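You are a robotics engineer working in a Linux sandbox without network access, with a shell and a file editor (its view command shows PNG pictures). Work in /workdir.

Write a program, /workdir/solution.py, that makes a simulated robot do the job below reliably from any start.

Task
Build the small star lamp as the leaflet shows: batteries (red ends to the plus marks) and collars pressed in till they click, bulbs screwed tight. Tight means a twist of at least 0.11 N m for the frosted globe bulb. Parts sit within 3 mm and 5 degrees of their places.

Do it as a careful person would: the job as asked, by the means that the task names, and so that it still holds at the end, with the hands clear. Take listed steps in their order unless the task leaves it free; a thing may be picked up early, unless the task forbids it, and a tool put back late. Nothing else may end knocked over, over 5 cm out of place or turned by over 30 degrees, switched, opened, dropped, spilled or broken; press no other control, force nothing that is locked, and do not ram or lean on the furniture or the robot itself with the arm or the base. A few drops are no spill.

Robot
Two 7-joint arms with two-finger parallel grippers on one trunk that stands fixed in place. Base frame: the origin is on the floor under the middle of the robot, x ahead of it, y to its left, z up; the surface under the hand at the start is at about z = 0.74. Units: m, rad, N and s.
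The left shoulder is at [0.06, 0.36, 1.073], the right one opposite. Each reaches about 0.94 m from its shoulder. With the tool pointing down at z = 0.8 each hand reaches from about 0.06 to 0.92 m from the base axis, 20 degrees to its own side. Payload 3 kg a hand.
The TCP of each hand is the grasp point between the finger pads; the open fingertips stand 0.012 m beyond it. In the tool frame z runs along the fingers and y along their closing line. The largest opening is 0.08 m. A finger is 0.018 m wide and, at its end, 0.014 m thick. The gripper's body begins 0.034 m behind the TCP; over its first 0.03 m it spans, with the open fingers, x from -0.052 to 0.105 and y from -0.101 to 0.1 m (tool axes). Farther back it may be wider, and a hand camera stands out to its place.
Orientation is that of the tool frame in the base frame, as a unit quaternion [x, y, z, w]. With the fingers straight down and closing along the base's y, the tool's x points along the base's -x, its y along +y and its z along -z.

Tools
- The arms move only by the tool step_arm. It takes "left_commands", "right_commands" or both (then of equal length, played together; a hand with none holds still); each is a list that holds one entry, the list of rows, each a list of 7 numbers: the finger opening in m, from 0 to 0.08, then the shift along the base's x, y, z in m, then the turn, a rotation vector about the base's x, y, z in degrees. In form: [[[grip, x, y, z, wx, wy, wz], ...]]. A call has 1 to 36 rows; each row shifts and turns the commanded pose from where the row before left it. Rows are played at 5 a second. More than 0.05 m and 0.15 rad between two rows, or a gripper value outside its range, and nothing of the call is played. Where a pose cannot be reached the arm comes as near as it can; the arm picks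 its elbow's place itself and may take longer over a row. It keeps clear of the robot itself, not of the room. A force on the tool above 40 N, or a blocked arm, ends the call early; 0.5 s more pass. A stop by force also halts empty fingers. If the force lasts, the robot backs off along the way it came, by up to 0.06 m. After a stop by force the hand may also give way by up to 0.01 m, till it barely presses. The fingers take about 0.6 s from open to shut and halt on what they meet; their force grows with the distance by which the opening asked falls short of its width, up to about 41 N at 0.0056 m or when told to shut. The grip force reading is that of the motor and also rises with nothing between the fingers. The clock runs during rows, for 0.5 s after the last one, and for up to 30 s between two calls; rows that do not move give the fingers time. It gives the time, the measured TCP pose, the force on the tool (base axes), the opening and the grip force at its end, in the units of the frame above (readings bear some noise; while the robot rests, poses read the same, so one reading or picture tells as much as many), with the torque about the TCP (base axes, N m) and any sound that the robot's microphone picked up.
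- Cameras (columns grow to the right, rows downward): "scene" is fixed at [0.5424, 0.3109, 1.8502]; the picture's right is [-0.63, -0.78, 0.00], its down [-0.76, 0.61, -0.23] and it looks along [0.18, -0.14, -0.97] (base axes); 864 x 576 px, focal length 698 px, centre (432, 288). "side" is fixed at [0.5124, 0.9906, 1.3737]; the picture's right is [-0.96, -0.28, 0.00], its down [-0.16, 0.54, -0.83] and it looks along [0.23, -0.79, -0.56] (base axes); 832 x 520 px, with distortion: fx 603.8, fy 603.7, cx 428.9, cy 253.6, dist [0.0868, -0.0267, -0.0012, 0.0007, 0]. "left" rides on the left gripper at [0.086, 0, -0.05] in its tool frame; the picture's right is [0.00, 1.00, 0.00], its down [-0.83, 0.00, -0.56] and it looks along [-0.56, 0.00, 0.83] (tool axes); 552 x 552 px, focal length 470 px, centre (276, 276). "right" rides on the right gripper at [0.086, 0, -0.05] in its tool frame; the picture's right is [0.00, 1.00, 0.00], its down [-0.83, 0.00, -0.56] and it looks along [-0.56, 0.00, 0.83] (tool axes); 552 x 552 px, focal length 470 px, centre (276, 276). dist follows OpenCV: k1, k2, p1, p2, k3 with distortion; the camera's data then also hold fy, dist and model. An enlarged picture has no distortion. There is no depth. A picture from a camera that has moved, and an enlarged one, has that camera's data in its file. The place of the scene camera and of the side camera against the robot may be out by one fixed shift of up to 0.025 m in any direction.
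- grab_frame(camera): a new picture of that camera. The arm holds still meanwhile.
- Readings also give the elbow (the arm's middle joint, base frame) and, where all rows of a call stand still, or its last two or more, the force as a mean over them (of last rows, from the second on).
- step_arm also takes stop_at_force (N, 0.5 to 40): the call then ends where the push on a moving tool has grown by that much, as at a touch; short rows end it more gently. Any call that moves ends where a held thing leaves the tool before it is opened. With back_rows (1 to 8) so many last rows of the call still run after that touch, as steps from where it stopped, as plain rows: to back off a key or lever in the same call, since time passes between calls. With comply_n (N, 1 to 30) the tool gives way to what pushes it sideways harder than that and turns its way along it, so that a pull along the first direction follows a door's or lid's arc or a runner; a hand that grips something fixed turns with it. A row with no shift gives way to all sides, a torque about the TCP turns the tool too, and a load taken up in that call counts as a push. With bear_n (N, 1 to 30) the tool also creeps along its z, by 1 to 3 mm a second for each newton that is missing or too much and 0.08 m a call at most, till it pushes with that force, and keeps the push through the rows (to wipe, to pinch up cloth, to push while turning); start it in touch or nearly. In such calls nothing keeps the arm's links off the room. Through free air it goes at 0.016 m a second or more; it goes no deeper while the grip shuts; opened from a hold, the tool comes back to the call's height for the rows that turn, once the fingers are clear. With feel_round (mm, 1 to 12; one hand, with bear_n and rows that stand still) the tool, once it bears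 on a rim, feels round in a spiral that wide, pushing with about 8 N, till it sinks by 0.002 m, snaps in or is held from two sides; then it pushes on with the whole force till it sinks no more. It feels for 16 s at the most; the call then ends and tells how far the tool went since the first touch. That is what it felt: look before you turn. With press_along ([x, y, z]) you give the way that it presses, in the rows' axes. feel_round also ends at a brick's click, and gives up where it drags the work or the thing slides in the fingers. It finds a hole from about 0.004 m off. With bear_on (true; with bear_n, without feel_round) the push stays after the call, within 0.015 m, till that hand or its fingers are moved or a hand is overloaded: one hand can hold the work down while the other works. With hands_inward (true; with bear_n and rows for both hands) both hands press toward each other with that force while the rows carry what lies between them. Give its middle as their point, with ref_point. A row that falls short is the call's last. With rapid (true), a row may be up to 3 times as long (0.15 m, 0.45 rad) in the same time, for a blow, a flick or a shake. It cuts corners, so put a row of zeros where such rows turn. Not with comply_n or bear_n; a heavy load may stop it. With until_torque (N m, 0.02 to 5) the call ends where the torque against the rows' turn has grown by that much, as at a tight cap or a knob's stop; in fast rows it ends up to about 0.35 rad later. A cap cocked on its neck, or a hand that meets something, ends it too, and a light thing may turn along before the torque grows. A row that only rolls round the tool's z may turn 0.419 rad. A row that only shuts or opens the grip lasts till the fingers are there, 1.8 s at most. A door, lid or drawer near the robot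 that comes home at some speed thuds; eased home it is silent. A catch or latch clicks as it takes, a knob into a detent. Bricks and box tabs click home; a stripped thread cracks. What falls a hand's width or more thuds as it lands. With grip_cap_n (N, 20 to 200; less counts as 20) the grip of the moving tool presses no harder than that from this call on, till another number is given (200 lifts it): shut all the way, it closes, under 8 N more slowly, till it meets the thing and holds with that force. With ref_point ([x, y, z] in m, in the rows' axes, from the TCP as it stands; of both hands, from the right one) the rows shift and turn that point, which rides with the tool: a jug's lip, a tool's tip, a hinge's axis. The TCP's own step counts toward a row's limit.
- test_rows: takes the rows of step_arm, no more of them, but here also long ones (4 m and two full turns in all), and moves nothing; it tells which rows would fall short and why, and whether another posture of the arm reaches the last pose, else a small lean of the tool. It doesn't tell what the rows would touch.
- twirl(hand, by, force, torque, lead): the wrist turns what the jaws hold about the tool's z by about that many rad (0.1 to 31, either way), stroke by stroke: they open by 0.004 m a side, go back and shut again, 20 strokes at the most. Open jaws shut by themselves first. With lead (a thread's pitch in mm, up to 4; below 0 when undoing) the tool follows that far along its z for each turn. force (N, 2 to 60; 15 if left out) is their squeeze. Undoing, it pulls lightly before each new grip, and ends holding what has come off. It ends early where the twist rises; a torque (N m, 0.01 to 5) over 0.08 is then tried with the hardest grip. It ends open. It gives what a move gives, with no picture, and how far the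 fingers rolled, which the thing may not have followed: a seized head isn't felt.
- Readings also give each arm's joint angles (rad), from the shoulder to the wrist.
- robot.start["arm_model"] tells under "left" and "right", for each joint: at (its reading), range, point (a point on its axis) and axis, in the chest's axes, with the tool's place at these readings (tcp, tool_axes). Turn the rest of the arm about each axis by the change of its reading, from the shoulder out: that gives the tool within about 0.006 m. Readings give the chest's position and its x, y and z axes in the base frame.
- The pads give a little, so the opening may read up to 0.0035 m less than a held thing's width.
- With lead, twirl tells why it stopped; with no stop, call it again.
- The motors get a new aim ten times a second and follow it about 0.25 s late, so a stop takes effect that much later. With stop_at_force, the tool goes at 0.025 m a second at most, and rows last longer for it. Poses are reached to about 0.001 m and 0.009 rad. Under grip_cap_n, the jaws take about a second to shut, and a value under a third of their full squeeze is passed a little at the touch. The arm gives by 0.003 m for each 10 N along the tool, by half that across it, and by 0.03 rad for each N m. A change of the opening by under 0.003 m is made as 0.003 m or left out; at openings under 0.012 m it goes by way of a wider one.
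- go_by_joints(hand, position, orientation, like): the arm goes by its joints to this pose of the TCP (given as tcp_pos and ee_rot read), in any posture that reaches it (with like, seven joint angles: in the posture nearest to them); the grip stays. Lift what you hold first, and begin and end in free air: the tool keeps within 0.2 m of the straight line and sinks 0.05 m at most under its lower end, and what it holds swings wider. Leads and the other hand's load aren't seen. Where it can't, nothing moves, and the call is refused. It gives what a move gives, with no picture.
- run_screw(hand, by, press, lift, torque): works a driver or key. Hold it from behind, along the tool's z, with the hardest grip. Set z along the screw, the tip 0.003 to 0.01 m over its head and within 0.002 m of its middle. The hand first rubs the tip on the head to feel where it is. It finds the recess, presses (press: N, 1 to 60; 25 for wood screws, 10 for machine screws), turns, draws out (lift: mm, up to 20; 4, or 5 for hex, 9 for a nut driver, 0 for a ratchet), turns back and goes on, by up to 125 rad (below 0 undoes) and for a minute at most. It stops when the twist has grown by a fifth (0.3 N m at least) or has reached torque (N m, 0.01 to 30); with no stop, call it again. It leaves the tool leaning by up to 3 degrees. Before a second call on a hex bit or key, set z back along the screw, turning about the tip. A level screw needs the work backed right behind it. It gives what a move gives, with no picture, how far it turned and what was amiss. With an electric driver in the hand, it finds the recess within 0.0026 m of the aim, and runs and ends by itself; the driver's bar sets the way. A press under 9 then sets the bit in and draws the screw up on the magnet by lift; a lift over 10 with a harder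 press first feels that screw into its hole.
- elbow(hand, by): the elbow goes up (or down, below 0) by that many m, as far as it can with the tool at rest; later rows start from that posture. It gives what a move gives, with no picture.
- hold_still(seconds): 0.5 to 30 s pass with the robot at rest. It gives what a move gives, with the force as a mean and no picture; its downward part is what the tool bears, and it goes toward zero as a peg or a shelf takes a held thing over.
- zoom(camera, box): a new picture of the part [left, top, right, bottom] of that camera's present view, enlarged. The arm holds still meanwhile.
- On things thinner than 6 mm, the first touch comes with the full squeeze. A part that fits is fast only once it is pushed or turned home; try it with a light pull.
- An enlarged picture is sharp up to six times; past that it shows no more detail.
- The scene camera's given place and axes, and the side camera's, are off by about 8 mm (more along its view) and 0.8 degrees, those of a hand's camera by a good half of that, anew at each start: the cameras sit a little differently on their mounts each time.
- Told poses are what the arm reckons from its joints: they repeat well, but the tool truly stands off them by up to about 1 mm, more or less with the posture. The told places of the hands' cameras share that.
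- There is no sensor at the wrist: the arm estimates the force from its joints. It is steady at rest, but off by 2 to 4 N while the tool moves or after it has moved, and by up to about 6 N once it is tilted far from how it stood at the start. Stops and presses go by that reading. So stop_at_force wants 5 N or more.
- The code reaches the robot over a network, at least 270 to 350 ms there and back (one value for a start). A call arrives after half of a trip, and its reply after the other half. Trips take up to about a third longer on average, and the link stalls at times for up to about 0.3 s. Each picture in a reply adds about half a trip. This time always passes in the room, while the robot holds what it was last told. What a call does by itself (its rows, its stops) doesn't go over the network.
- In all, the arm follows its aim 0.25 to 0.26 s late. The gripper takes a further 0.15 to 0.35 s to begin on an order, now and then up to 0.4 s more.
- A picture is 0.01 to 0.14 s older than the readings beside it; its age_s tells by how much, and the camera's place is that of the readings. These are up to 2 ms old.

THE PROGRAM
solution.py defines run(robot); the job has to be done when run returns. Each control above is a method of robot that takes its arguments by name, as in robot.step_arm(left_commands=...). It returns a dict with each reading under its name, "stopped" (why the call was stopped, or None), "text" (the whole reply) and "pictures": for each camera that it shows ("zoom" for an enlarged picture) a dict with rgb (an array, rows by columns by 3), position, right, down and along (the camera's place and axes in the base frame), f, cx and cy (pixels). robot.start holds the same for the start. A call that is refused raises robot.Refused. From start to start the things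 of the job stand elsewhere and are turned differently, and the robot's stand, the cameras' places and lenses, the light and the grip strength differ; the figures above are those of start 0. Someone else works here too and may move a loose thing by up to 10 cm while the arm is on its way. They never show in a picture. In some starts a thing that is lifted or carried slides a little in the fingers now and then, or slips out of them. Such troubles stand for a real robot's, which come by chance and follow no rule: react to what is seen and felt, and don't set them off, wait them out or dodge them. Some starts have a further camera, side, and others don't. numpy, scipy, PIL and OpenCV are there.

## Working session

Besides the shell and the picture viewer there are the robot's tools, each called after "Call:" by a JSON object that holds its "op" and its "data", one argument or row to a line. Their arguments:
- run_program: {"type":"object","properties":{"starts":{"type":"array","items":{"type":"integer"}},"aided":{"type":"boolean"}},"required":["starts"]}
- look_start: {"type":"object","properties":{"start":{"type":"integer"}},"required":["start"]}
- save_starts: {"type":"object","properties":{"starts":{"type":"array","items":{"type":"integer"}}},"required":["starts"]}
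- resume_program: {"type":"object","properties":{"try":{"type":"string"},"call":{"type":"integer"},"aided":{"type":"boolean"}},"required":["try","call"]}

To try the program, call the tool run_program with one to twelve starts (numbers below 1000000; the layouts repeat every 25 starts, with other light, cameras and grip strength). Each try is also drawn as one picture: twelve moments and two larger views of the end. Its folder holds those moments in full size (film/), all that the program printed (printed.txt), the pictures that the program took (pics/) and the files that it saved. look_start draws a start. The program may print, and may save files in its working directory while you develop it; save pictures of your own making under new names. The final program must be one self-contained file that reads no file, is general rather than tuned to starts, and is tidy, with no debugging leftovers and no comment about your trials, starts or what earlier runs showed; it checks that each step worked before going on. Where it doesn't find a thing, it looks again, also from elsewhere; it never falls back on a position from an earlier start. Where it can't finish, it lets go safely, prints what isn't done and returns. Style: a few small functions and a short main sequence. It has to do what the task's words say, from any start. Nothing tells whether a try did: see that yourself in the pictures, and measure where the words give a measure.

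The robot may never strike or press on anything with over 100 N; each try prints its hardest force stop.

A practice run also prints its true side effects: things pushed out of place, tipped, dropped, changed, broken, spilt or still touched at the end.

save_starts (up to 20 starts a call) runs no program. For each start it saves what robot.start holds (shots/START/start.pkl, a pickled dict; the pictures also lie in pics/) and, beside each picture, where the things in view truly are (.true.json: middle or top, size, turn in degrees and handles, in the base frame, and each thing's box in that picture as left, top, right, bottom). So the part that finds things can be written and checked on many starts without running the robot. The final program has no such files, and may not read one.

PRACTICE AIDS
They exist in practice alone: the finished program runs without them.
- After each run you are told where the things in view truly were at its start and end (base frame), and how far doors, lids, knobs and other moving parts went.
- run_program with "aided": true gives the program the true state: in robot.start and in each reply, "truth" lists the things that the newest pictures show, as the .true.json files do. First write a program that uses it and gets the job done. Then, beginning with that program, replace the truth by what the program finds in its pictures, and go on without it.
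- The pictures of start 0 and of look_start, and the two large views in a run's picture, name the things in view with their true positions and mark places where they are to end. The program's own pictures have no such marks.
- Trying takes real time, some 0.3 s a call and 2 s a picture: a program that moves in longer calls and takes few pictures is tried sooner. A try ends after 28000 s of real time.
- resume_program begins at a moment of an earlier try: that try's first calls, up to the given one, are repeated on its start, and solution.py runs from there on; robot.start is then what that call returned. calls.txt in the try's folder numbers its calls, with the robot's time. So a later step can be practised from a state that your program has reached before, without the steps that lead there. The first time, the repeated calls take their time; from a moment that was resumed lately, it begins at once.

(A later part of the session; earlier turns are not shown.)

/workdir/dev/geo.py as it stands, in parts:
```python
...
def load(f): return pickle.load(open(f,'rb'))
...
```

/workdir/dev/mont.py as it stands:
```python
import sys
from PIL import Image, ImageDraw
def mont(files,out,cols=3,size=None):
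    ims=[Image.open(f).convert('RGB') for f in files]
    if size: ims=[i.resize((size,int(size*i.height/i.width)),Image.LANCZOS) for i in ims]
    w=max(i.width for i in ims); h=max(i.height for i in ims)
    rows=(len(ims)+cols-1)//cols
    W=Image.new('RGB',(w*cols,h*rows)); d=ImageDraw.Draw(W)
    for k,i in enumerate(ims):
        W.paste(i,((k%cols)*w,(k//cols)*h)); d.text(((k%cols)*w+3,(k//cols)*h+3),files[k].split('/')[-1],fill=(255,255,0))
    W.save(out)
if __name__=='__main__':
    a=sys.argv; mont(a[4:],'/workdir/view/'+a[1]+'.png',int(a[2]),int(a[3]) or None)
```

View /workdir/view/b.png

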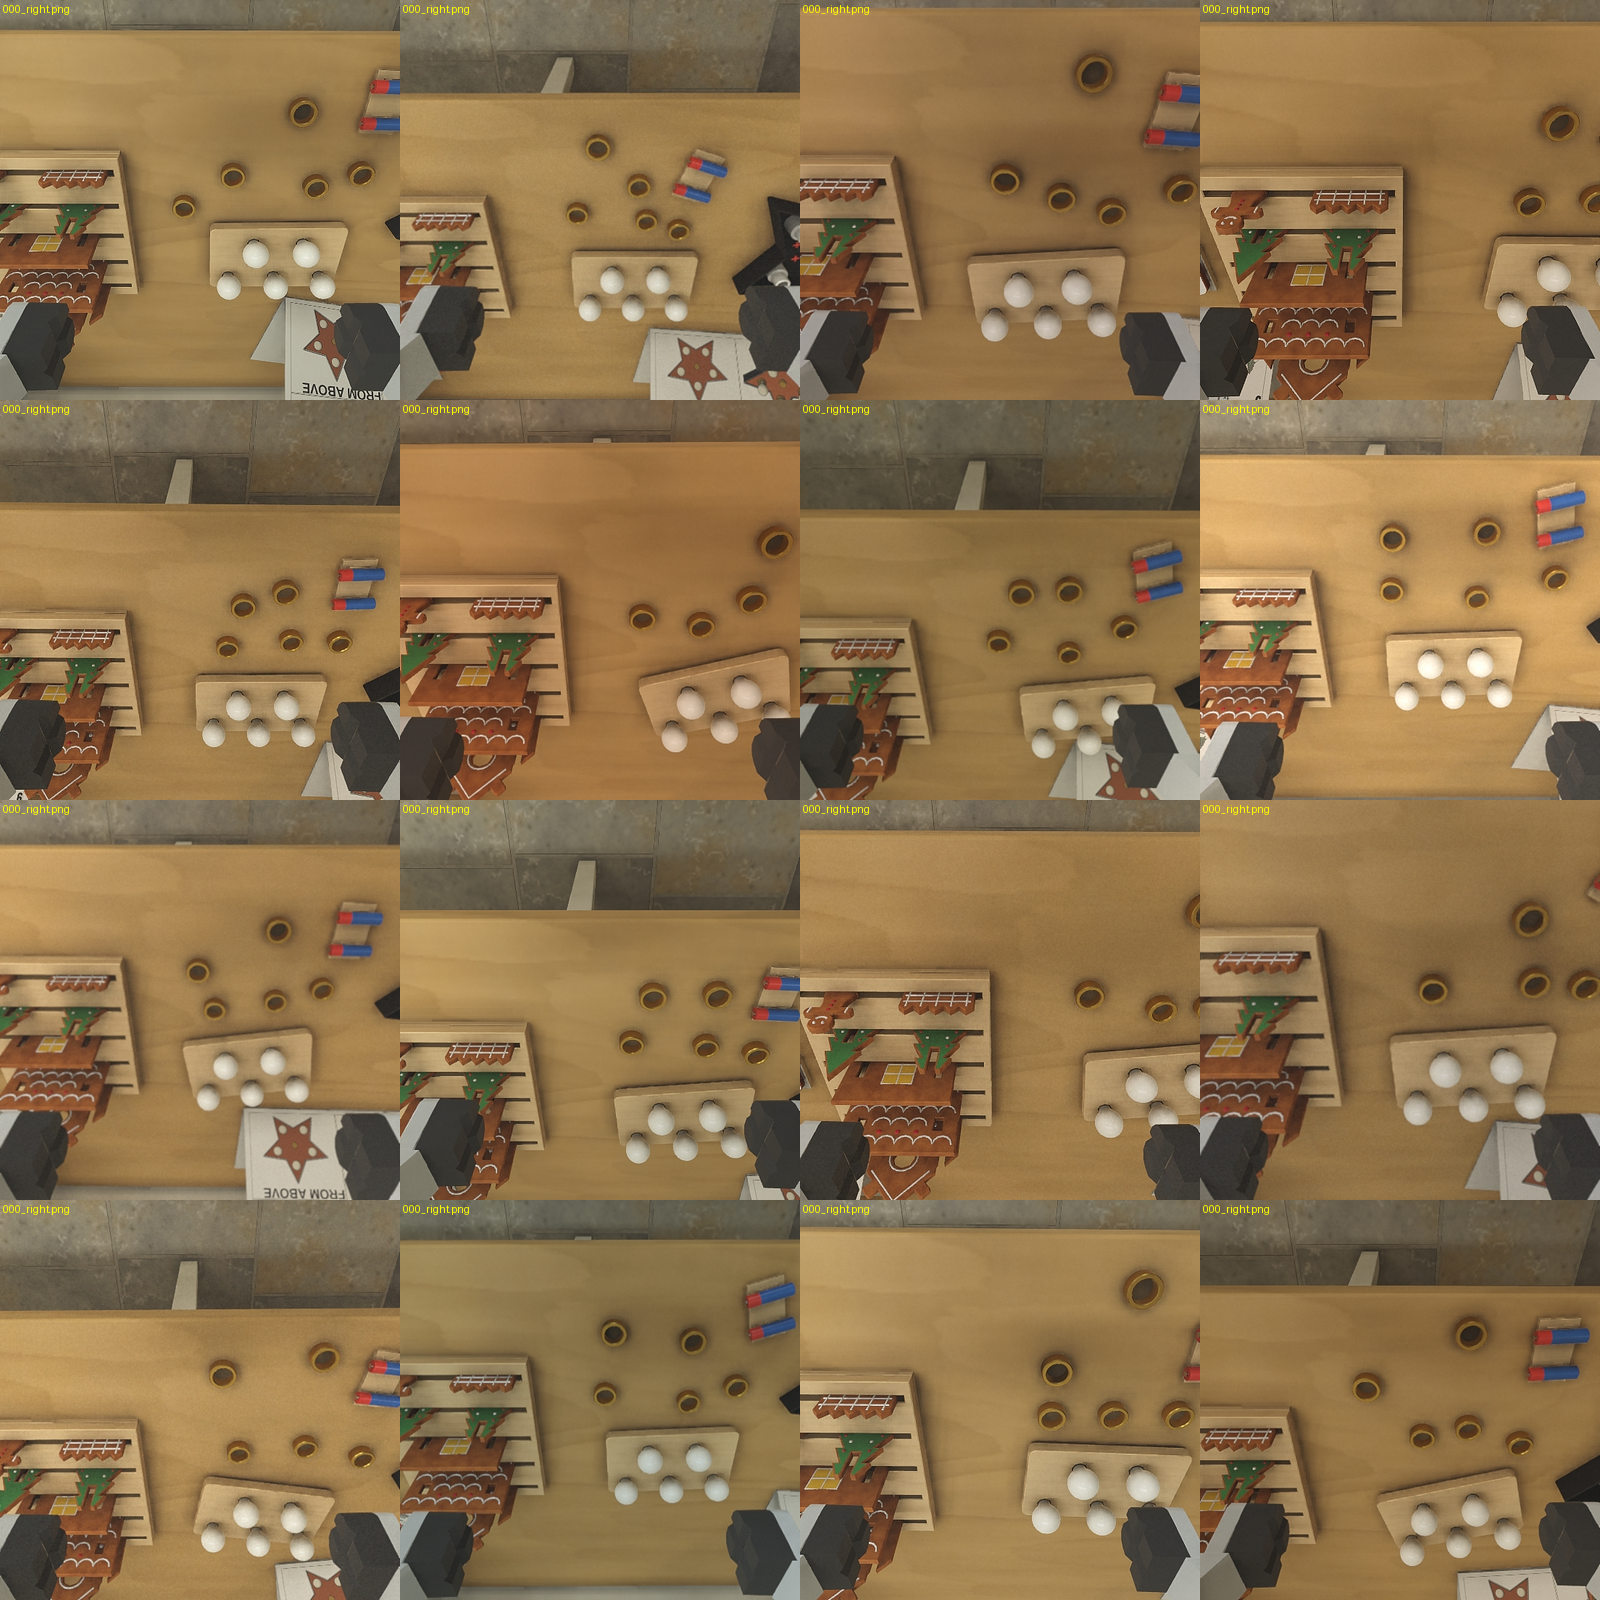

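View /workdir/view/c.png

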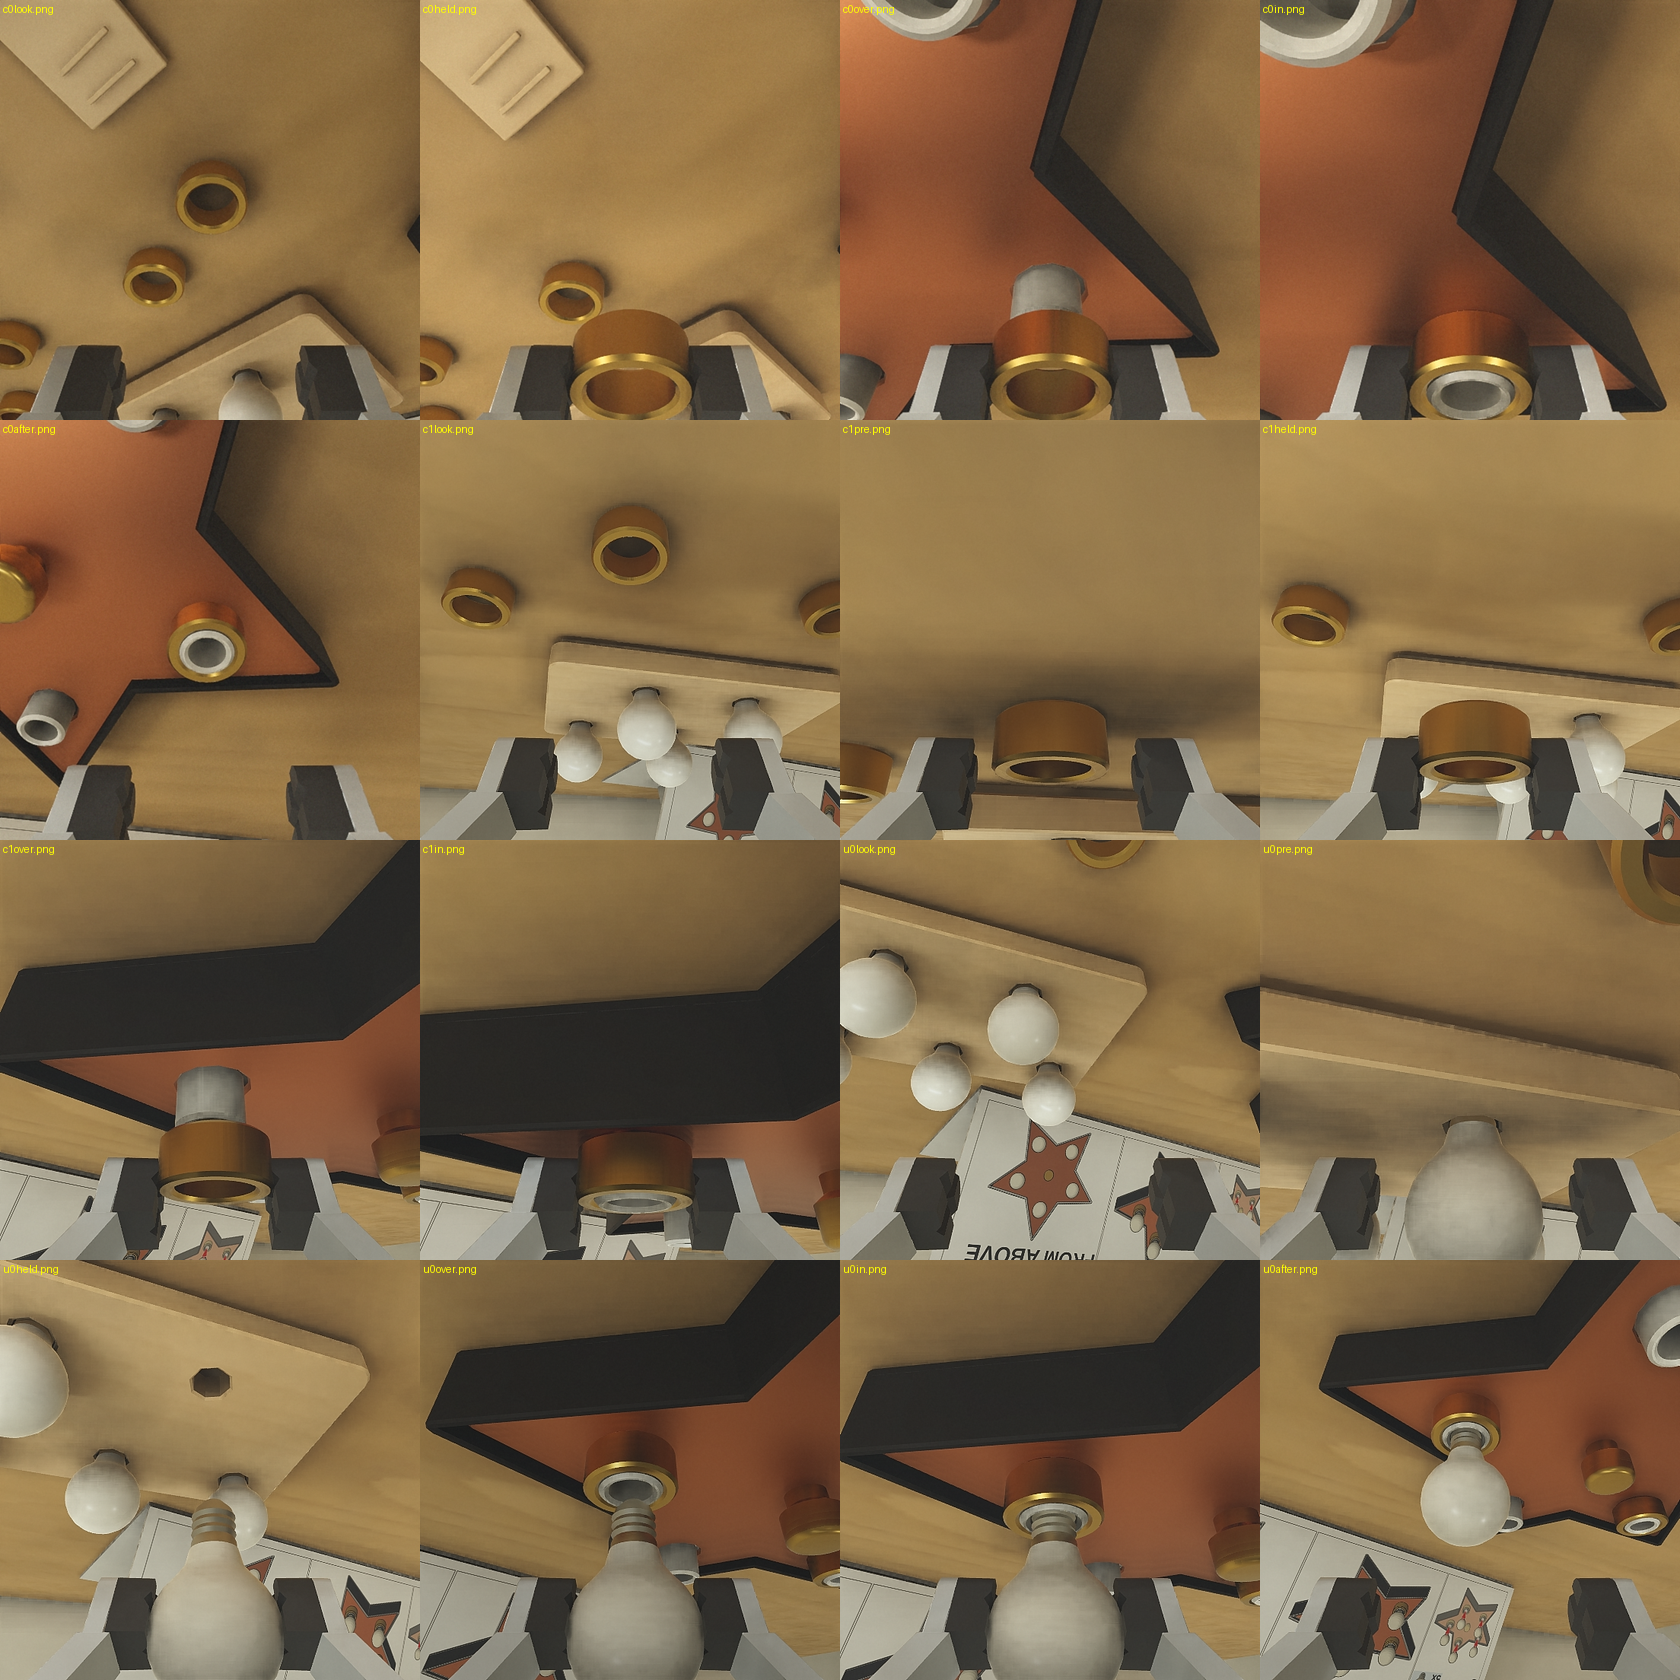

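View /workdir/view/d.png

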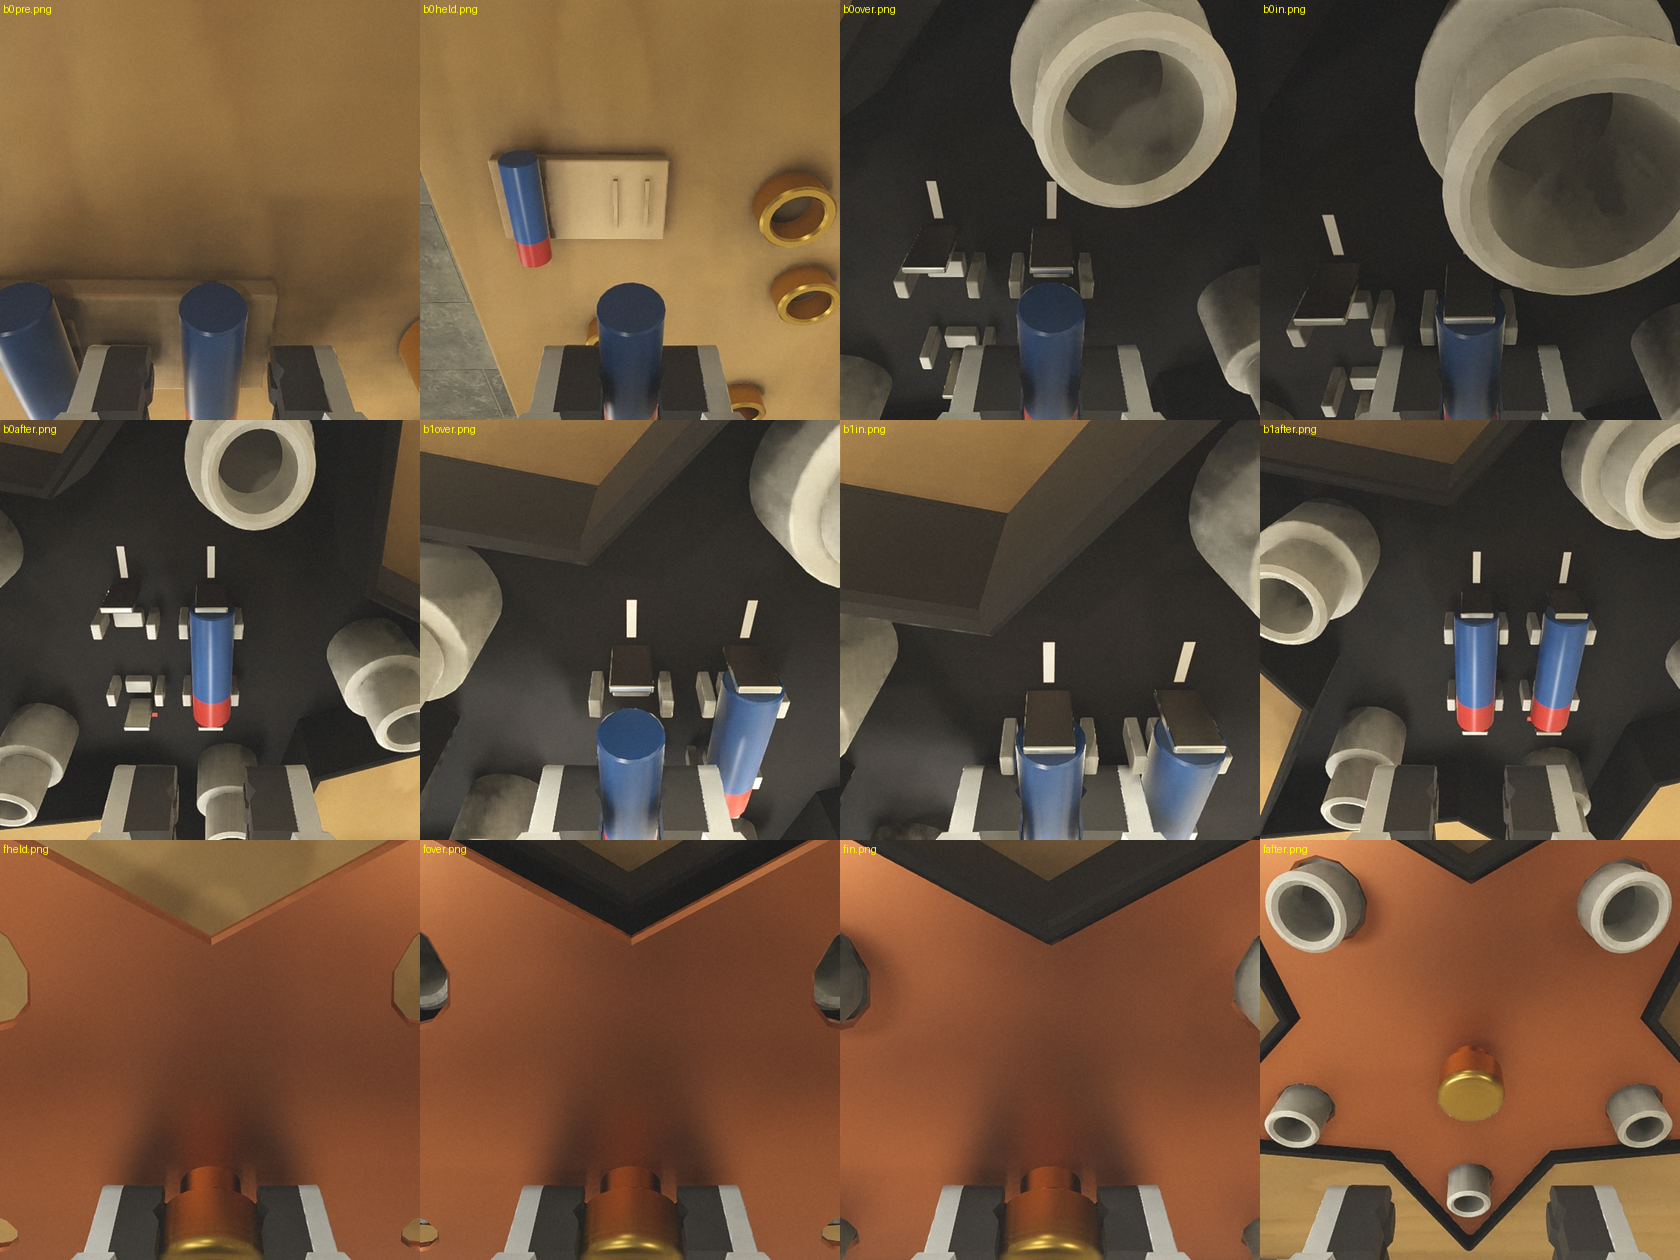

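```bash
cd /workdir; python3 - <<'E'
import pickle,numpy as np
from scipy.spatial.transform import Rotation as Rot
for s in range(25):
    d=pickle.load(open(f'shots/{s}/start.pkl','rb'))
    out=[]
    for k in ('left','right'):
        p=d['pictures'][k]; R=Rot.from_quat(d[k+'_ee_rot']); t=np.array(d[k+'_tcp_pos'])
        out.append((p['rgb'].shape[:2],round(p['f'],1),p['cx'],p['cy'],R.inv().apply(np.array(p['position'])-t).round(4).tolist(),R.inv().apply(p['along']).round(3).tolist(),[x for x in p if x not in('rgb','position','right','down','along','f','cx','cy')]))
    print(s,out[0],out[1][1:6],list(d['pictures']),np.round(d['left_tcp_pos'],3),d['chest position'])
E
cat shots/3/pics/000_right.true.json | head -c 1500; sed -n 1,400p runs/010_start0/solution.py | tail -40; tail -30 runs/010_start0/printed.txt
```

```text
0 ((552, 552), 470.1, 276.0, 276.0, [0.086, 0.0001, -0.0511], [-0.563, -0.001, 0.826], ['age_s']) (470.1, 276.0, 276.0, [0.0857, 0.0014, -0.0498], [-0.563, -0.001, 0.827]) ['scene', 'right', 'left', 'side'] [0.551 0.243 1.056] [0.0001, 0.0, 1.073]
1 ((552, 552), 470.1, 276.0, 276.0, [0.0859, 0.0, -0.0507], [-0.562, -0.0, 0.827], ['age_s']) (470.1, 276.0, 276.0, [0.089, 0.0006, -0.0475], [-0.562, -0.0, 0.827]) ['scene', 'right', 'left', 'side'] [0.613 0.243 1.059] [0.0001, -0.0001, 1.073]
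2 ((552, 552), 470.1, 276.0, 276.0, [0.0863, 0.0002, -0.0511], [-0.561, -0.001, 0.828], ['age_s']) (470.1, 276.0, 276.0, [0.0868, 0.0008, -0.0496], [-0.562, 0.0, 0.827]) ['scene', 'right', 'left', 'side'] [0.566 0.252 1.035] [0.0, 0.0001, 1.073]
3 ((552, 552), 470.1, 276.0, 276.0, [0.086, -0.0004, -0.0508], [-0.562, -0.001, 0.827], ['age_s']) (470.1, 276.0, 276.0, [0.0852, -0.0013, -0.0498], [-0.562, -0.0, 0.827]) ['scene', 'right', 'left', 'side'] [0.616 0.164 1.061] [-0.0, 0.0, 1.0731]
4 ((552, 552), 470.1, 276.0, 276.0, [0.0862, -0.0004, -0.051], [-0.562, 0.001, 0.827], ['age_s']) (470.1, 276.0, 276.0, [0.0857, -0.0011, -0.05], [-0.563, 0.001, 0.827]) ['scene', 'right', 'left', 'side'] [0.484 0.212 1.064] [-0.0001, 0.0, 1.073]
5 ((552, 552), 470.1, 276.0, 276.0, [0.0859, 0.0001, -0.0508], [-0.562, -0.001, 0.827], ['age_s']) (470.1, 276.0, 276.0, [0.0861, 0.0011, -0.0501], [-0.562, -0.002, 0.827]) ['scene', 'right', 'left', 'side'] [0.592 0.297 1.073] [0.0001, 0.0001, 1.0732]
6 ((552, 552), 470.1, 276.0, 276.0, [0.086, -0.0001, -0.0509], [-0.562, -0.0, 0.827], ['age_s']) (470.1, 276.0, 276.0, [0.086, -0.001, -0.0499], [-0.562, 0.0, 0.827]) ['scene', 'right', 'left', 'side'] [0.57  0.231 0.997] [-0.0, 0.0, 1.0731]
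7 ((552, 552), 470.1, 276.0, 276.0, [0.086, 0.0001, -0.0508], [-0.562, 0.0, 0.827], ['age_s']) (470.1, 276.0, 276.0, [0.0862, 0.001, -0.0498], [-0.561, 0.0, 0.828]) ['scene', 'right', 'left', 'side'] [0.527 0.166 1.011] [0.0001, 0.0, 1.073]
8 ((552, 552), 470.1, 276.0, 276.0, [0.0863, -0.0002, -0.0506], [-0.562, -0.001, 0.827], ['age_s']) (470.1, 276.0, 276.0, [0.0852, -0.0005, -0.0495], [-0.562, -0.001, 0.827]) ['scene', 'right', 'left', 'side'] [0.615 0.206 1.08 ] [-0.0, -0.0001, 1.0732]
9 ((552, 552), 470.1, 276.0, 276.0, [0.0864, 0.0003, -0.051], [-0.562, -0.0, 0.828], ['age_s']) (470.1, 276.0, 276.0, [0.0872, 0.0006, -0.0501], [-0.561, -0.0, 0.828]) ['scene', 'right', 'left', 'side'] [0.612 0.282 1.049] [0.0002, 0.0001, 1.0728]
10 ((552, 552), 470.1, 276.0, 276.0, [0.0862, 0.0001, -0.0509], [-0.562, 0.001, 0.827], ['age_s']) (470.1, 276.0, 276.0, [0.0871, -0.0012, -0.05], [-0.562, 0.001, 0.827]) ['scene', 'right', 'left', 'side'] [0.568 0.212 1.064] [-0.0001, -0.0, 1.073]
11 ((552, 552), 470.1, 276.0, 276.0, [0.0861, 0.0, -0.0512], [-0.563, -0.0, 0.827], ['age_s']) (470.1, 276.0, 276.0, [0.086, -0.0016, -0.0495], [-0.562, -0.0, 0.827]) ['scene', 'right', 'left', 'side'] [0.58  0.183 1.015] [0.0002, 0.0001, 1.0729]
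12 ((552, 552), 470.1, 276.0, 276.0, [0.0863, -0.0001, -0.051], [-0.563, 0.002, 0.826], ['age_s']) (470.1, 276.0, 276.0, [0.0856, -0.0011, -0.0497], [-0.563, 0.003, 0.826]) ['scene', 'right', 'left', 'side'] [0.624 0.281 1.01 ] [-0.0002, -0.0001, 1.073]
13 ((552, 552), 470.1, 276.0, 276.0, [0.0863, 0.0, -0.0505], [-0.563, -0.002, 0.827], ['age_s']) (470.1, 276.0, 276.0, [0.0857, -0.0009, -0.0496], [-0.563, -0.002, 0.826]) ['scene', 'right', 'left', 'side'] [0.54  0.247 1.077] [0.0, 0.0001, 1.0729]
14 ((552, 552), 470.1, 276.0, 276.0, [0.0864, 0.0001, -0.0509], [-0.562, 0.001, 0.828], ['age_s']) (470.1, 276.0, 276.0, [0.0872, 0.0002, -0.0501], [-0.56, 0.002, 0.829]) ['scene', 'right', 'left', 'side'] [0.603 0.275 1.079] [0.0, -0.0, 1.073]
15 ((552, 552), 470.1, 276.0, 276.0, [0.0861, -0.0001, -0.0509], [-0.562, -0.0, 0.827], ['age_s']) (470.1, 276.0, 276.0, [0.0873, -0.0011, -0.0497], [-0.562, -0.001, 0.828]) ['scene', 'right', 'left', 'side'] [0.612 0.172 0.983] [-0.0002, 0.0001, 1.073]
16 ((552, 552), 470.1, 276.0, 276.0, [0.0862, 0.0002, -0.051], [-0.562, -0.0, 0.827], ['age_s']) (470.1, 276.0, 276.0, [0.0858, 0.0008, -0.0499], [-0.561, 0.0, 0.828]) ['scene', 'right', 'left', 'side'] [0.666 0.184 1.045] [-0.0001, 0.0, 1.0732]
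17 ((552, 552), 470.1, 276.0, 276.0, [0.086, 0.0003, -0.0509], [-0.563, -0.001, 0.826], ['age_s']) (470.1, 276.0, 276.0, [0.0852, 0.0015, -0.0479], [-0.562, -0.0, 0.827]) ['scene', 'right', 'left', 'side'] [0.552 0.188 1.022] [0.0, 0.0, 1.0729]
18 ((552, 552), 470.1, 276.0, 276.0, [0.0859, 0.0, -0.0509], [-0.561, 0.001, 0.828], ['age_s']) (470.1, 276.0, 276.0, [0.085, 0.0006, -0.0501], [-0.561, 0.001, 0.828]) ['scene', 'right', 'left', 'side'] [0.491 0.181 1.048] [0.0, 0.0001, 1.0732]
19 ((552, 552), 470.1, 276.0, 276.0, [0.0864, 0.0002, -0.0508], [-0.564, -0.0, 0.826], ['age_s']) (470.1, 276.0, 276.0, [0.0859, -0.0009, -0.0486], [-0.564, -0.0, 0.826]) ['scene', 'right', 'left', 'side'] [0.604 0.156 1.084] [-0.0002, -0.0001, 1.0729]
20 ((552, 552), 470.1, 276.0, 276.0, [0.086, -0.0001, -0.0511], [-0.56, -0.0, 0.829], ['age_s']) (470.1, 276.0, 276.0, [0.085, 0.0002, -0.0498], [-0.562, -0.001, 0.827]) ['scene', 'right', 'left', 'side'] [0.542 0.14  1.057] [-0.0001, -0.0002, 1.0729]
21 ((552, 552), 470.1, 276.0, 276.0, [0.0864, 0.0003, -0.0508], [-0.563, -0.001, 0.827], ['age_s']) (470.1, 276.0, 276.0, [0.0866, 0.0005, -0.05], [-0.562, -0.001, 0.827]) ['scene', 'right', 'left', 'side'] [0.624 0.219 1.087] [0.0001, -0.0, 1.073]
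22 ((552, 552), 470.1, 276.0, 276.0, [0.0859, -0.0003, -0.0511], [-0.564, -0.0, 0.826], ['age_s']) (470.1, 276.0, 276.0, [0.0847, 0.0001, -0.0501], [-0.564, -0.001, 0.826]) ['scene', 'right', 'left', 'side'] [0.495 0.192 1.012] [-0.0001, -0.0001, 1.0731]
23 ((552, 552), 470.1, 276.0, 276.0, [0.0859, 0.0001, -0.0507], [-0.562, 0.001, 0.827], ['age_s']) (470.1, 276.0, 276.0, [0.0866, 0.0015, -0.05], [-0.561, 0.001, 0.828]) ['scene', 'right', 'left', 'side'] [0.556 0.214 1.088] [-0.0, 0.0, 1.073]
24 ((552, 552), 470.1, 276.0, 276.0, [0.0861, -0.0004, -0.0508], [-0.562, -0.001, 0.827], ['age_s']) (470.1, 276.0, 276.0, [0.0868, -0.0004, -0.0502], [-0.563, -0.0, 0.826]) ['scene', 'right', 'left', 'side'] [0.562 0.253 1.047] [-0.0001, -0.0, 1.0731]
{"time_s": 0.0, "things": [{"name": "black star pan", "centre": [0.751, 0.132, 0.762], "size": [0.263, 0.25, 0.045], "yaw": -91.0, "tilt": 0, "foot_top_z": [0.74, 0.785]}, {"name": "copper star face", "centre": [0.697, 0.434, 0.753], "size": [0.246, 0.234, 0.025], "yaw": -90.0, "tilt": 0, "foot_top_z": [0.74, 0.765]}, {"name": "blue battery", "centre": [0.634, -0.071, 0.753], "size": [0.05, 0.014, 0.015], "yaw": -82.0, "tilt": 4, "foot_top_z": [0.745, 0.761]}, {"name": "blue battery", "centre": [0.675, -0.065, 0.753], "size": [0.05, 0.014, 0.015], "yaw": -82.0, "tilt": 5, "foot_top_z": [0.745, 0.761]}, {"name": "brass collar", "centre": [0.727, -0.038, 0.747], "size": [0.031, 0.031, 0.014], "yaw": -80.0, "tilt": 0, "foot_top_z": [0.74, 0.754]}, {"name": "brass collar", "centre": [0.717, -0.136, 0.747], "size": [0.031, 0.031, 0.014], "yaw": -89.0, "tilt": 0, "foot_top_z": [0.74, 0.754], "box": [522, 255, 552, 296]}, {"name": "brass collar", "centre": [0.721, -0.207, 0.747], "size": [0.031, 0.031, 0.014], "yaw": -97.0, "tilt": 0, "foot_top_z":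 [0.74, 0.754], "box": [432, 259, 477, 300]}, {"name": "brass collar", "centre": [0.645, -0.137, 0.747], "size": [0.031, 0.031, 0.014], "yaw": -78.0, "tilt": 0, "foot_top_z": [0.74, 0.754]}, {"name": "brass collar", "centre": [0.631, -0.198, 0.747], "size": [0.031, 0.031, 0.014], "yaw": -93.0, "tilt": 0, "foot_top_z": [0.74, 0.754], "box": [470, 146, 524, 196]}, {"name": "frosted globe bulb", "centre": [0.862, -0.074, 0.773], "size": [0.03    return [t for t in r['truth'] if name in t['name']]
def exact(A,p,R=None,**kw):
    R=A.R if R is None else R
    A.go(p,R,hold=2,quiet=True,**kw)
    for _ in range(3):
        e=np.linalg.norm(A.p-p); a=(R*A.R.inv()).magnitude()
        if e<0.0003 and a<0.004: break
        A.go(p,R,hold=2,quiet=True)
    print('  exact',np.round(p,4),((A.p-p)*1000).round(1),np.degrees((R*A.R.inv()).as_rotvec()).round(2),A.f)
def short(A):
    r=A.last; k=A.side
    extra={a:b for a,b in r.items() if not a.startswith(('left','right','chest')) and a not in('text','pictures','truth','time_s','stopped')}
    print('    t',r['time_s'],'p',A.p,'f',A.f,'tq',r[k+'_torque'],'op',A.opening,'gf',r[k+'_grip_force'],r['stopped'] or '',extra or '')
def probe(A,dz,n,fmax=30,**kw):
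    for i in range(n):
        A.rows([[A.grip,0,0,dz,0,0,0],[A.grip,0,0,0,0,0,0],[A.grip,0,0,0,0,0,0]],quiet=True,**kw); short(A)
        if A.last['stopped'] or abs(A.f[2])>fmax: break
PANC=np.array([0.7613,0.1483]); PANA=-0.0988
def inpan(x,y,z):
    c,s=np.cos(PANA),np.sin(PANA); return np.array([PANC[0]+c*x-s*y,PANC[1]+s*x+c*y,0.74+z])
def sock(i,z=0.045):
    a=i*2*np.pi/5; return inpan(0.0744*np.cos(a),0.0744*np.sin(a),z)
import time
def run(robot):
    T0=time.time(); print('wall start',time.strftime('%H:%M:%S'))
    L=Arm(robot,'left')
    def tr():
        t=time.time(); T=truth(robot,'','left'); print('      ',[(t['name'][:7],t['yaw'],t['centre']) for t in T if t['centre'][1]>0 and ('bulb' in t['name'] or 'pan' in t['name'])],'wall',round(time.time()-T0,1),'pic',round(time.time()-t,1))
    s=sock(4,0.0755)
    L.go(s+[0,0,0.07],tool(80),grip=0.046,quiet=True); exact(L,s,tool(80),step=0.02); tr()
    Z=[0,0,0,0,0,0]
    for k in range(3):
        L.rows([[0.0]+Z]+[[0,0,0,-0.00282*23/360,0,0,-23]]*13+[[0.046]+Z]+[[0.046,0,0,0,0,0,23]]*13,quiet=True); short(L); tr()
    L.rows([[0.0]+Z]+[[0,0,0,-0.00282*20/360,0,0,-20]]*7+[[0]+Z]*2,quiet=True); short(L); tr()
    for i in range(20):
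        d=4 if i<16 else 8
        L.rows([[0,0,0,0,0,0,-d/2]]*2+[[0]+Z]*2,quiet=True); short(L); print('       yaw',(L.R*DOWN.inv()).as_euler('zyx',degrees=True).round(2))
        tr()
    L.jaws(0.05,quiet=True); short(L); tr()
    print('wall end',time.strftime('%H:%M:%S'))
    t 409.4 p [0.7775 0.0759 0.8065] f [-2.1  0.   1.1] tq [0.34, -0.1, 0.65] op 0.0328 gf 41.6  
       yaw [-1.0709e+02 -9.0000e-02  7.0000e-02]
       [('black s', -100.0, [0.78, 0.147, 0.762]), ('frosted', -81.0, [0.777, 0.076, 0.797])] wall 301.5 pic 2.8
    t 411.6 p [0.7777 0.0755 0.8065] f [-3.6  0.8  0.8] tq [0.11, -0.17, 0.69] op 0.0328 gf 40.8  
       yaw [-111.09   -0.19    0.13]
       [('black s', -104.0, [0.785, 0.146, 0.762]), ('frosted', -85.0, [0.778, 0.076, 0.797])] wall 315.8 pic 2.8
    t 413.6 p [0.7778 0.0757 0.8065] f [-0.9 -0.6  0.3] tq [0.0, 0.0, 0.7] op 0.0328 gf 40.8  
       yaw [-115.32   -0.28   -0.23]
       [('black s', -108.0, [0.79, 0.146, 0.762]), ('frosted', -88.0, [0.778, 0.076, 0.797])] wall 330.1 pic 2.9
    t 415.7 p [0.7779 0.0755 0.8065] f [-1.7  0.7  0.6] tq [0.16, -0.11, 0.56] op 0.0328 gf 41.1  
       yaw [-119.43   -0.12   -0.2 ]
       [('black s', -112.0, [0.795, 0.145, 0.762]), ('frosted', -92.0, [0.778, 0.076, 0.797])] wall 344.4 pic 2.9
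    t 417.8 p [0.7778 0.0755 0.8065] f [-0.2 -0.6  0.3] tq [0.04, -0.26, 0.65] op 0.0328 gf 41.1  
       yaw [-123.64   -0.21   -0.15]
       [('black s', -116.0, [0.799, 0.143, 0.762]), ('frosted', -96.0, [0.778, 0.076, 0.797])] wall 358.4 pic 2.9
    t 419.9 p [0.7776 0.0755 0.8065] f [-1.6 -0.2  0.7] tq [0.08, -0.16, 0.59] op 0.0328 gf 40.5  
       yaw [-131.23   -0.2    -0.16]
       [('black s', -123.0, [0.808, 0.14, 0.762]), ('frosted', -104.0, [0.778, 0.076, 0.797])] wall 373.2 pic 3.6
    t 422.1 p [0.7779 0.076  0.8065] f [-1.   2.2  0.6] tq [0.16, -0.17, 0.81] op 0.0328 gf 41.1  
       yaw [-139.29   -0.37   -0.35]
       [('black s', -131.0, [0.817, 0.136, 0.762]), ('frosted', -112.0, [0.778, 0.076, 0.797])] wall 388.4 pic 3.1
    t 424.2 p [0.7776 0.0745 0.8064] f [-1.1 -0.6  0.8] tq [0.16, -0.16, 0.49] op 0.0328 gf 40.9  
       yaw [-147.73   -0.35   -0.38]
       [('black s', -140.0, [0.825, 0.128, 0.762]), ('frosted', -120.0, [0.778, 0.075, 0.797])] wall 403.0 pic 2.6
    t 426.2 p [0.7774 0.0756 0.8064] f [-0.2  1.5  0.2] tq [0.14, 0.03, 0.64] op 0.0328 gf 40.8  
       yaw [-155.4    -0.3    -0.29]
       [('black s', -147.0, [0.831, 0.122, 0.762]), ('frosted', -128.0, [0.778, 0.076, 0.797])] wall 417.4 pic 3.2
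    t 428.1 p [0.7774 0.0754 0.8064] f [-0.4 -0.2  0. ] tq [0.16, -0.07, 0.14] op 0.0497 gf 0.1  
       [('black s', -147.0, [0.831, 0.122, 0.762]), ('frosted', -128.0, [0.778, 0.076, 0.797])] wall 427.7 pic 1.9
wall end 17:14:57
```

```bash
cd /workdir; python3 - <<'E'
import json,numpy as np,glob
names=set()
for s in range(25):
    T={}
    for f in glob.glob(f'shots/{s}/pics/*.true.json'):
        for t in json.load(open(f))['things']:
            T[(t['name'],tuple(t['centre']))]=t; names.add(t['name'])
    B=np.array([c for n,c in T if 'bulb' in n and 'globe' in n]); C=np.array([c for n,c in T if 'collar' in n])
    P=[t for t in T.values() if 'pan' in t['name']][0]; a=np.radians(P['yaw']+90); pc=np.array(P['centre'][:2])-0.0131*np.array([np.cos(a),np.sin(a)])
    bat=np.array([c for n,c in T if 'batt' in n and 'blue' in n])
    d=np.sort(np.hypot(B[:,0]-0.06,B[:,1]+0.36))
    far=B[np.hypot(B[:,0]-0.06,B[:,1]+0.36).argmax()]
    print(s,'bulbR',d.round(3),far[:2],'Lmin %.3f'%np.hypot(far[0]-.06,far[1]-.36),'pan',pc.round(3),round(np.degrees(a)),'bat',bat[:,:2].mean(0).round(3),'colmaxy',C[C[:,1].argmax()][:2])
print(names)
E
```

```text
0 bulbR [0.776 0.794 0.833 0.847 0.866] [ 0.876 -0.069] Lmin 0.922 pan [0.761 0.148] -6 bat [ 0.618 -0.04 ] colmaxy [ 0.708 -0.045]
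1 bulbR [0.768 0.787 0.823 0.839 0.859] [ 0.869 -0.071] Lmin 0.917 pan [0.773 0.143] 13 bat [ 0.65  -0.064] colmaxy [ 0.736 -0.078]
2 bulbR [0.789 0.8   0.851 0.857 0.869] [ 0.892 -0.109] Lmin 0.955 pan [0.698 0.133] 9 bat [ 0.634 -0.072] colmaxy [ 0.716 -0.046]
3 bulbR [0.76  0.78  0.814 0.83  0.851] [ 0.862 -0.074] Lmin 0.912 pan [0.738 0.132] -1 bat [ 0.655 -0.068] colmaxy [ 0.727 -0.038]
4 bulbR [0.776 0.792 0.833 0.846 0.863] [ 0.881 -0.093] Lmin 0.938 pan [0.779 0.129] -2 bat [ 0.638 -0.066] colmaxy [ 0.726 -0.063]
5 bulbR [0.801 0.804 0.865 0.866 0.871] [ 0.916 -0.198] Lmin 1.022 pan [0.734 0.162] 0 bat [ 0.638 -0.034] colmaxy [ 0.743 -0.028]
6 bulbR [0.789 0.803 0.849 0.858 0.873] [ 0.87  -0.034] Lmin 0.901 pan [0.774 0.157] -4 bat [ 0.612 -0.06 ] colmaxy [ 0.689 -0.078]
7 bulbR [0.763 0.779 0.822 0.833 0.849] [ 0.865 -0.089] Lmin 0.922 pan [0.721 0.157] 4 bat [ 0.61  -0.057] colmaxy [ 0.688 -0.039]
8 bulbR [0.79  0.796 0.854 0.857 0.865] [ 0.884 -0.097] Lmin 0.942 pan [0.707 0.132] 1 bat [ 0.644 -0.058] colmaxy [ 0.724 -0.08 ]
9 bulbR [0.776 0.789 0.837 0.845 0.859] [ 0.867 -0.067] Lmin 0.913 pan [0.767 0.142] 5 bat [ 0.638 -0.055] colmaxy [ 0.724 -0.059]
10 bulbR [0.776 0.788 0.837 0.845 0.858] [ 0.863 -0.058] Lmin 0.905 pan [0.711 0.133] -3 bat [ 0.626 -0.054] colmaxy [ 0.706 -0.045]
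11 bulbR [0.786 0.796 0.848 0.854 0.867] [ 0.89  -0.111] Lmin 0.954 pan [0.786 0.134] 7 bat [ 0.626 -0.062] colmaxy [0.621 0.059]
12 bulbR [0.769 0.796 0.818 0.841 0.869] [ 0.894 -0.116] Lmin 0.960 pan [0.729 0.13 ] 5 bat [ 0.624 -0.06 ] colmaxy [ 0.742 -0.052]
13 bulbR [0.783 0.798 0.842 0.852 0.869] [ 0.882 -0.079] Lmin 0.932 pan [0.703 0.124] 0 bat [ 0.619 -0.06 ] colmaxy [ 0.722 -0.075]
14 bulbR [0.764 0.788 0.817 0.835 0.859] [ 0.866 -0.062] Lmin 0.910 pan [0.784 0.149] -4 bat [ 0.651 -0.048] colmaxy [ 0.728 -0.06 ]
15 bulbR [0.794 0.796 0.858 0.859 0.863] [ 0.908 -0.201] Lmin 1.017 pan [0.756 0.123] 4 bat [ 0.607 -0.061] colmaxy [ 0.732 -0.071]
16 bulbR [0.774 0.794 0.831 0.845 0.866] [ 0.883 -0.092] Lmin 0.939 pan [0.721 0.127] -2 bat [ 0.659 -0.074] colmaxy [ 0.746 -0.058]
17 bulbR [0.77  0.794 0.821 0.841 0.867] [ 0.887 -0.101] Lmin 0.947 pan [0.756 0.149] -8 bat [ 0.658 -0.05 ] colmaxy [ 0.746 -0.06 ]
18 bulbR [0.801 0.802 0.865 0.865 0.869] [ 0.889 -0.099] Lmin 0.948 pan [0.728 0.129] 4 bat [ 0.663 -0.052] colmaxy [ 0.737 -0.053]
19 bulbR [0.794 0.794 0.857 0.859 0.861] [ 0.913 -0.24 ] Lmin 1.043 pan [0.696 0.132] 7 bat [ 0.621 -0.058] colmaxy [ 0.746 -0.057]
20 bulbR [0.773 0.798 0.825 0.845 0.87 ] [ 0.892 -0.105] Lmin 0.953 pan [0.736 0.14 ] 7 bat [ 0.609 -0.055] colmaxy [ 0.709 -0.043]
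21 bulbR [0.762 0.785 0.815 0.833 0.857] [ 0.876 -0.097] Lmin 0.935 pan [0.799 0.127] -3 bat [ 0.618 -0.021] colmaxy [ 0.712 -0.073]
22 bulbR [0.791 0.798 0.853 0.858 0.867] [ 0.913 -0.203] Lmin 1.022 pan [0.768 0.154] -4 bat [ 0.629 -0.064] colmaxy [ 0.731 -0.047]
23 bulbR [0.776 0.79  0.835 0.845 0.861] [ 0.867 -0.061] Lmin 0.910 pan [0.782 0.156] -4 bat [ 0.615 -0.046] colmaxy [ 0.701 -0.057]
24 bulbR [0.779 0.795 0.836 0.848 0.866] [ 0.888 -0.107] Lmin 0.951 pan [0.708 0.15 ] -7 bat [ 0.607 -0.048] colmaxy [ 0.723 -0.061]
{'gingerbread fence', 'brass collar', 'battery rest', 'frosted globe bulb', 'flat-topped fir biscuit', 'black star pan', 'blue battery', 'copper star face'}
```

```bash
cd /workdir; python3 dev/mont.py a 2 0 runs/005_start0/gsidez.png runs/005_start0/gfrontz.png shots/6/pics/000_side.png shots/16/pics/000_side.png
```

```text
(no output)
```

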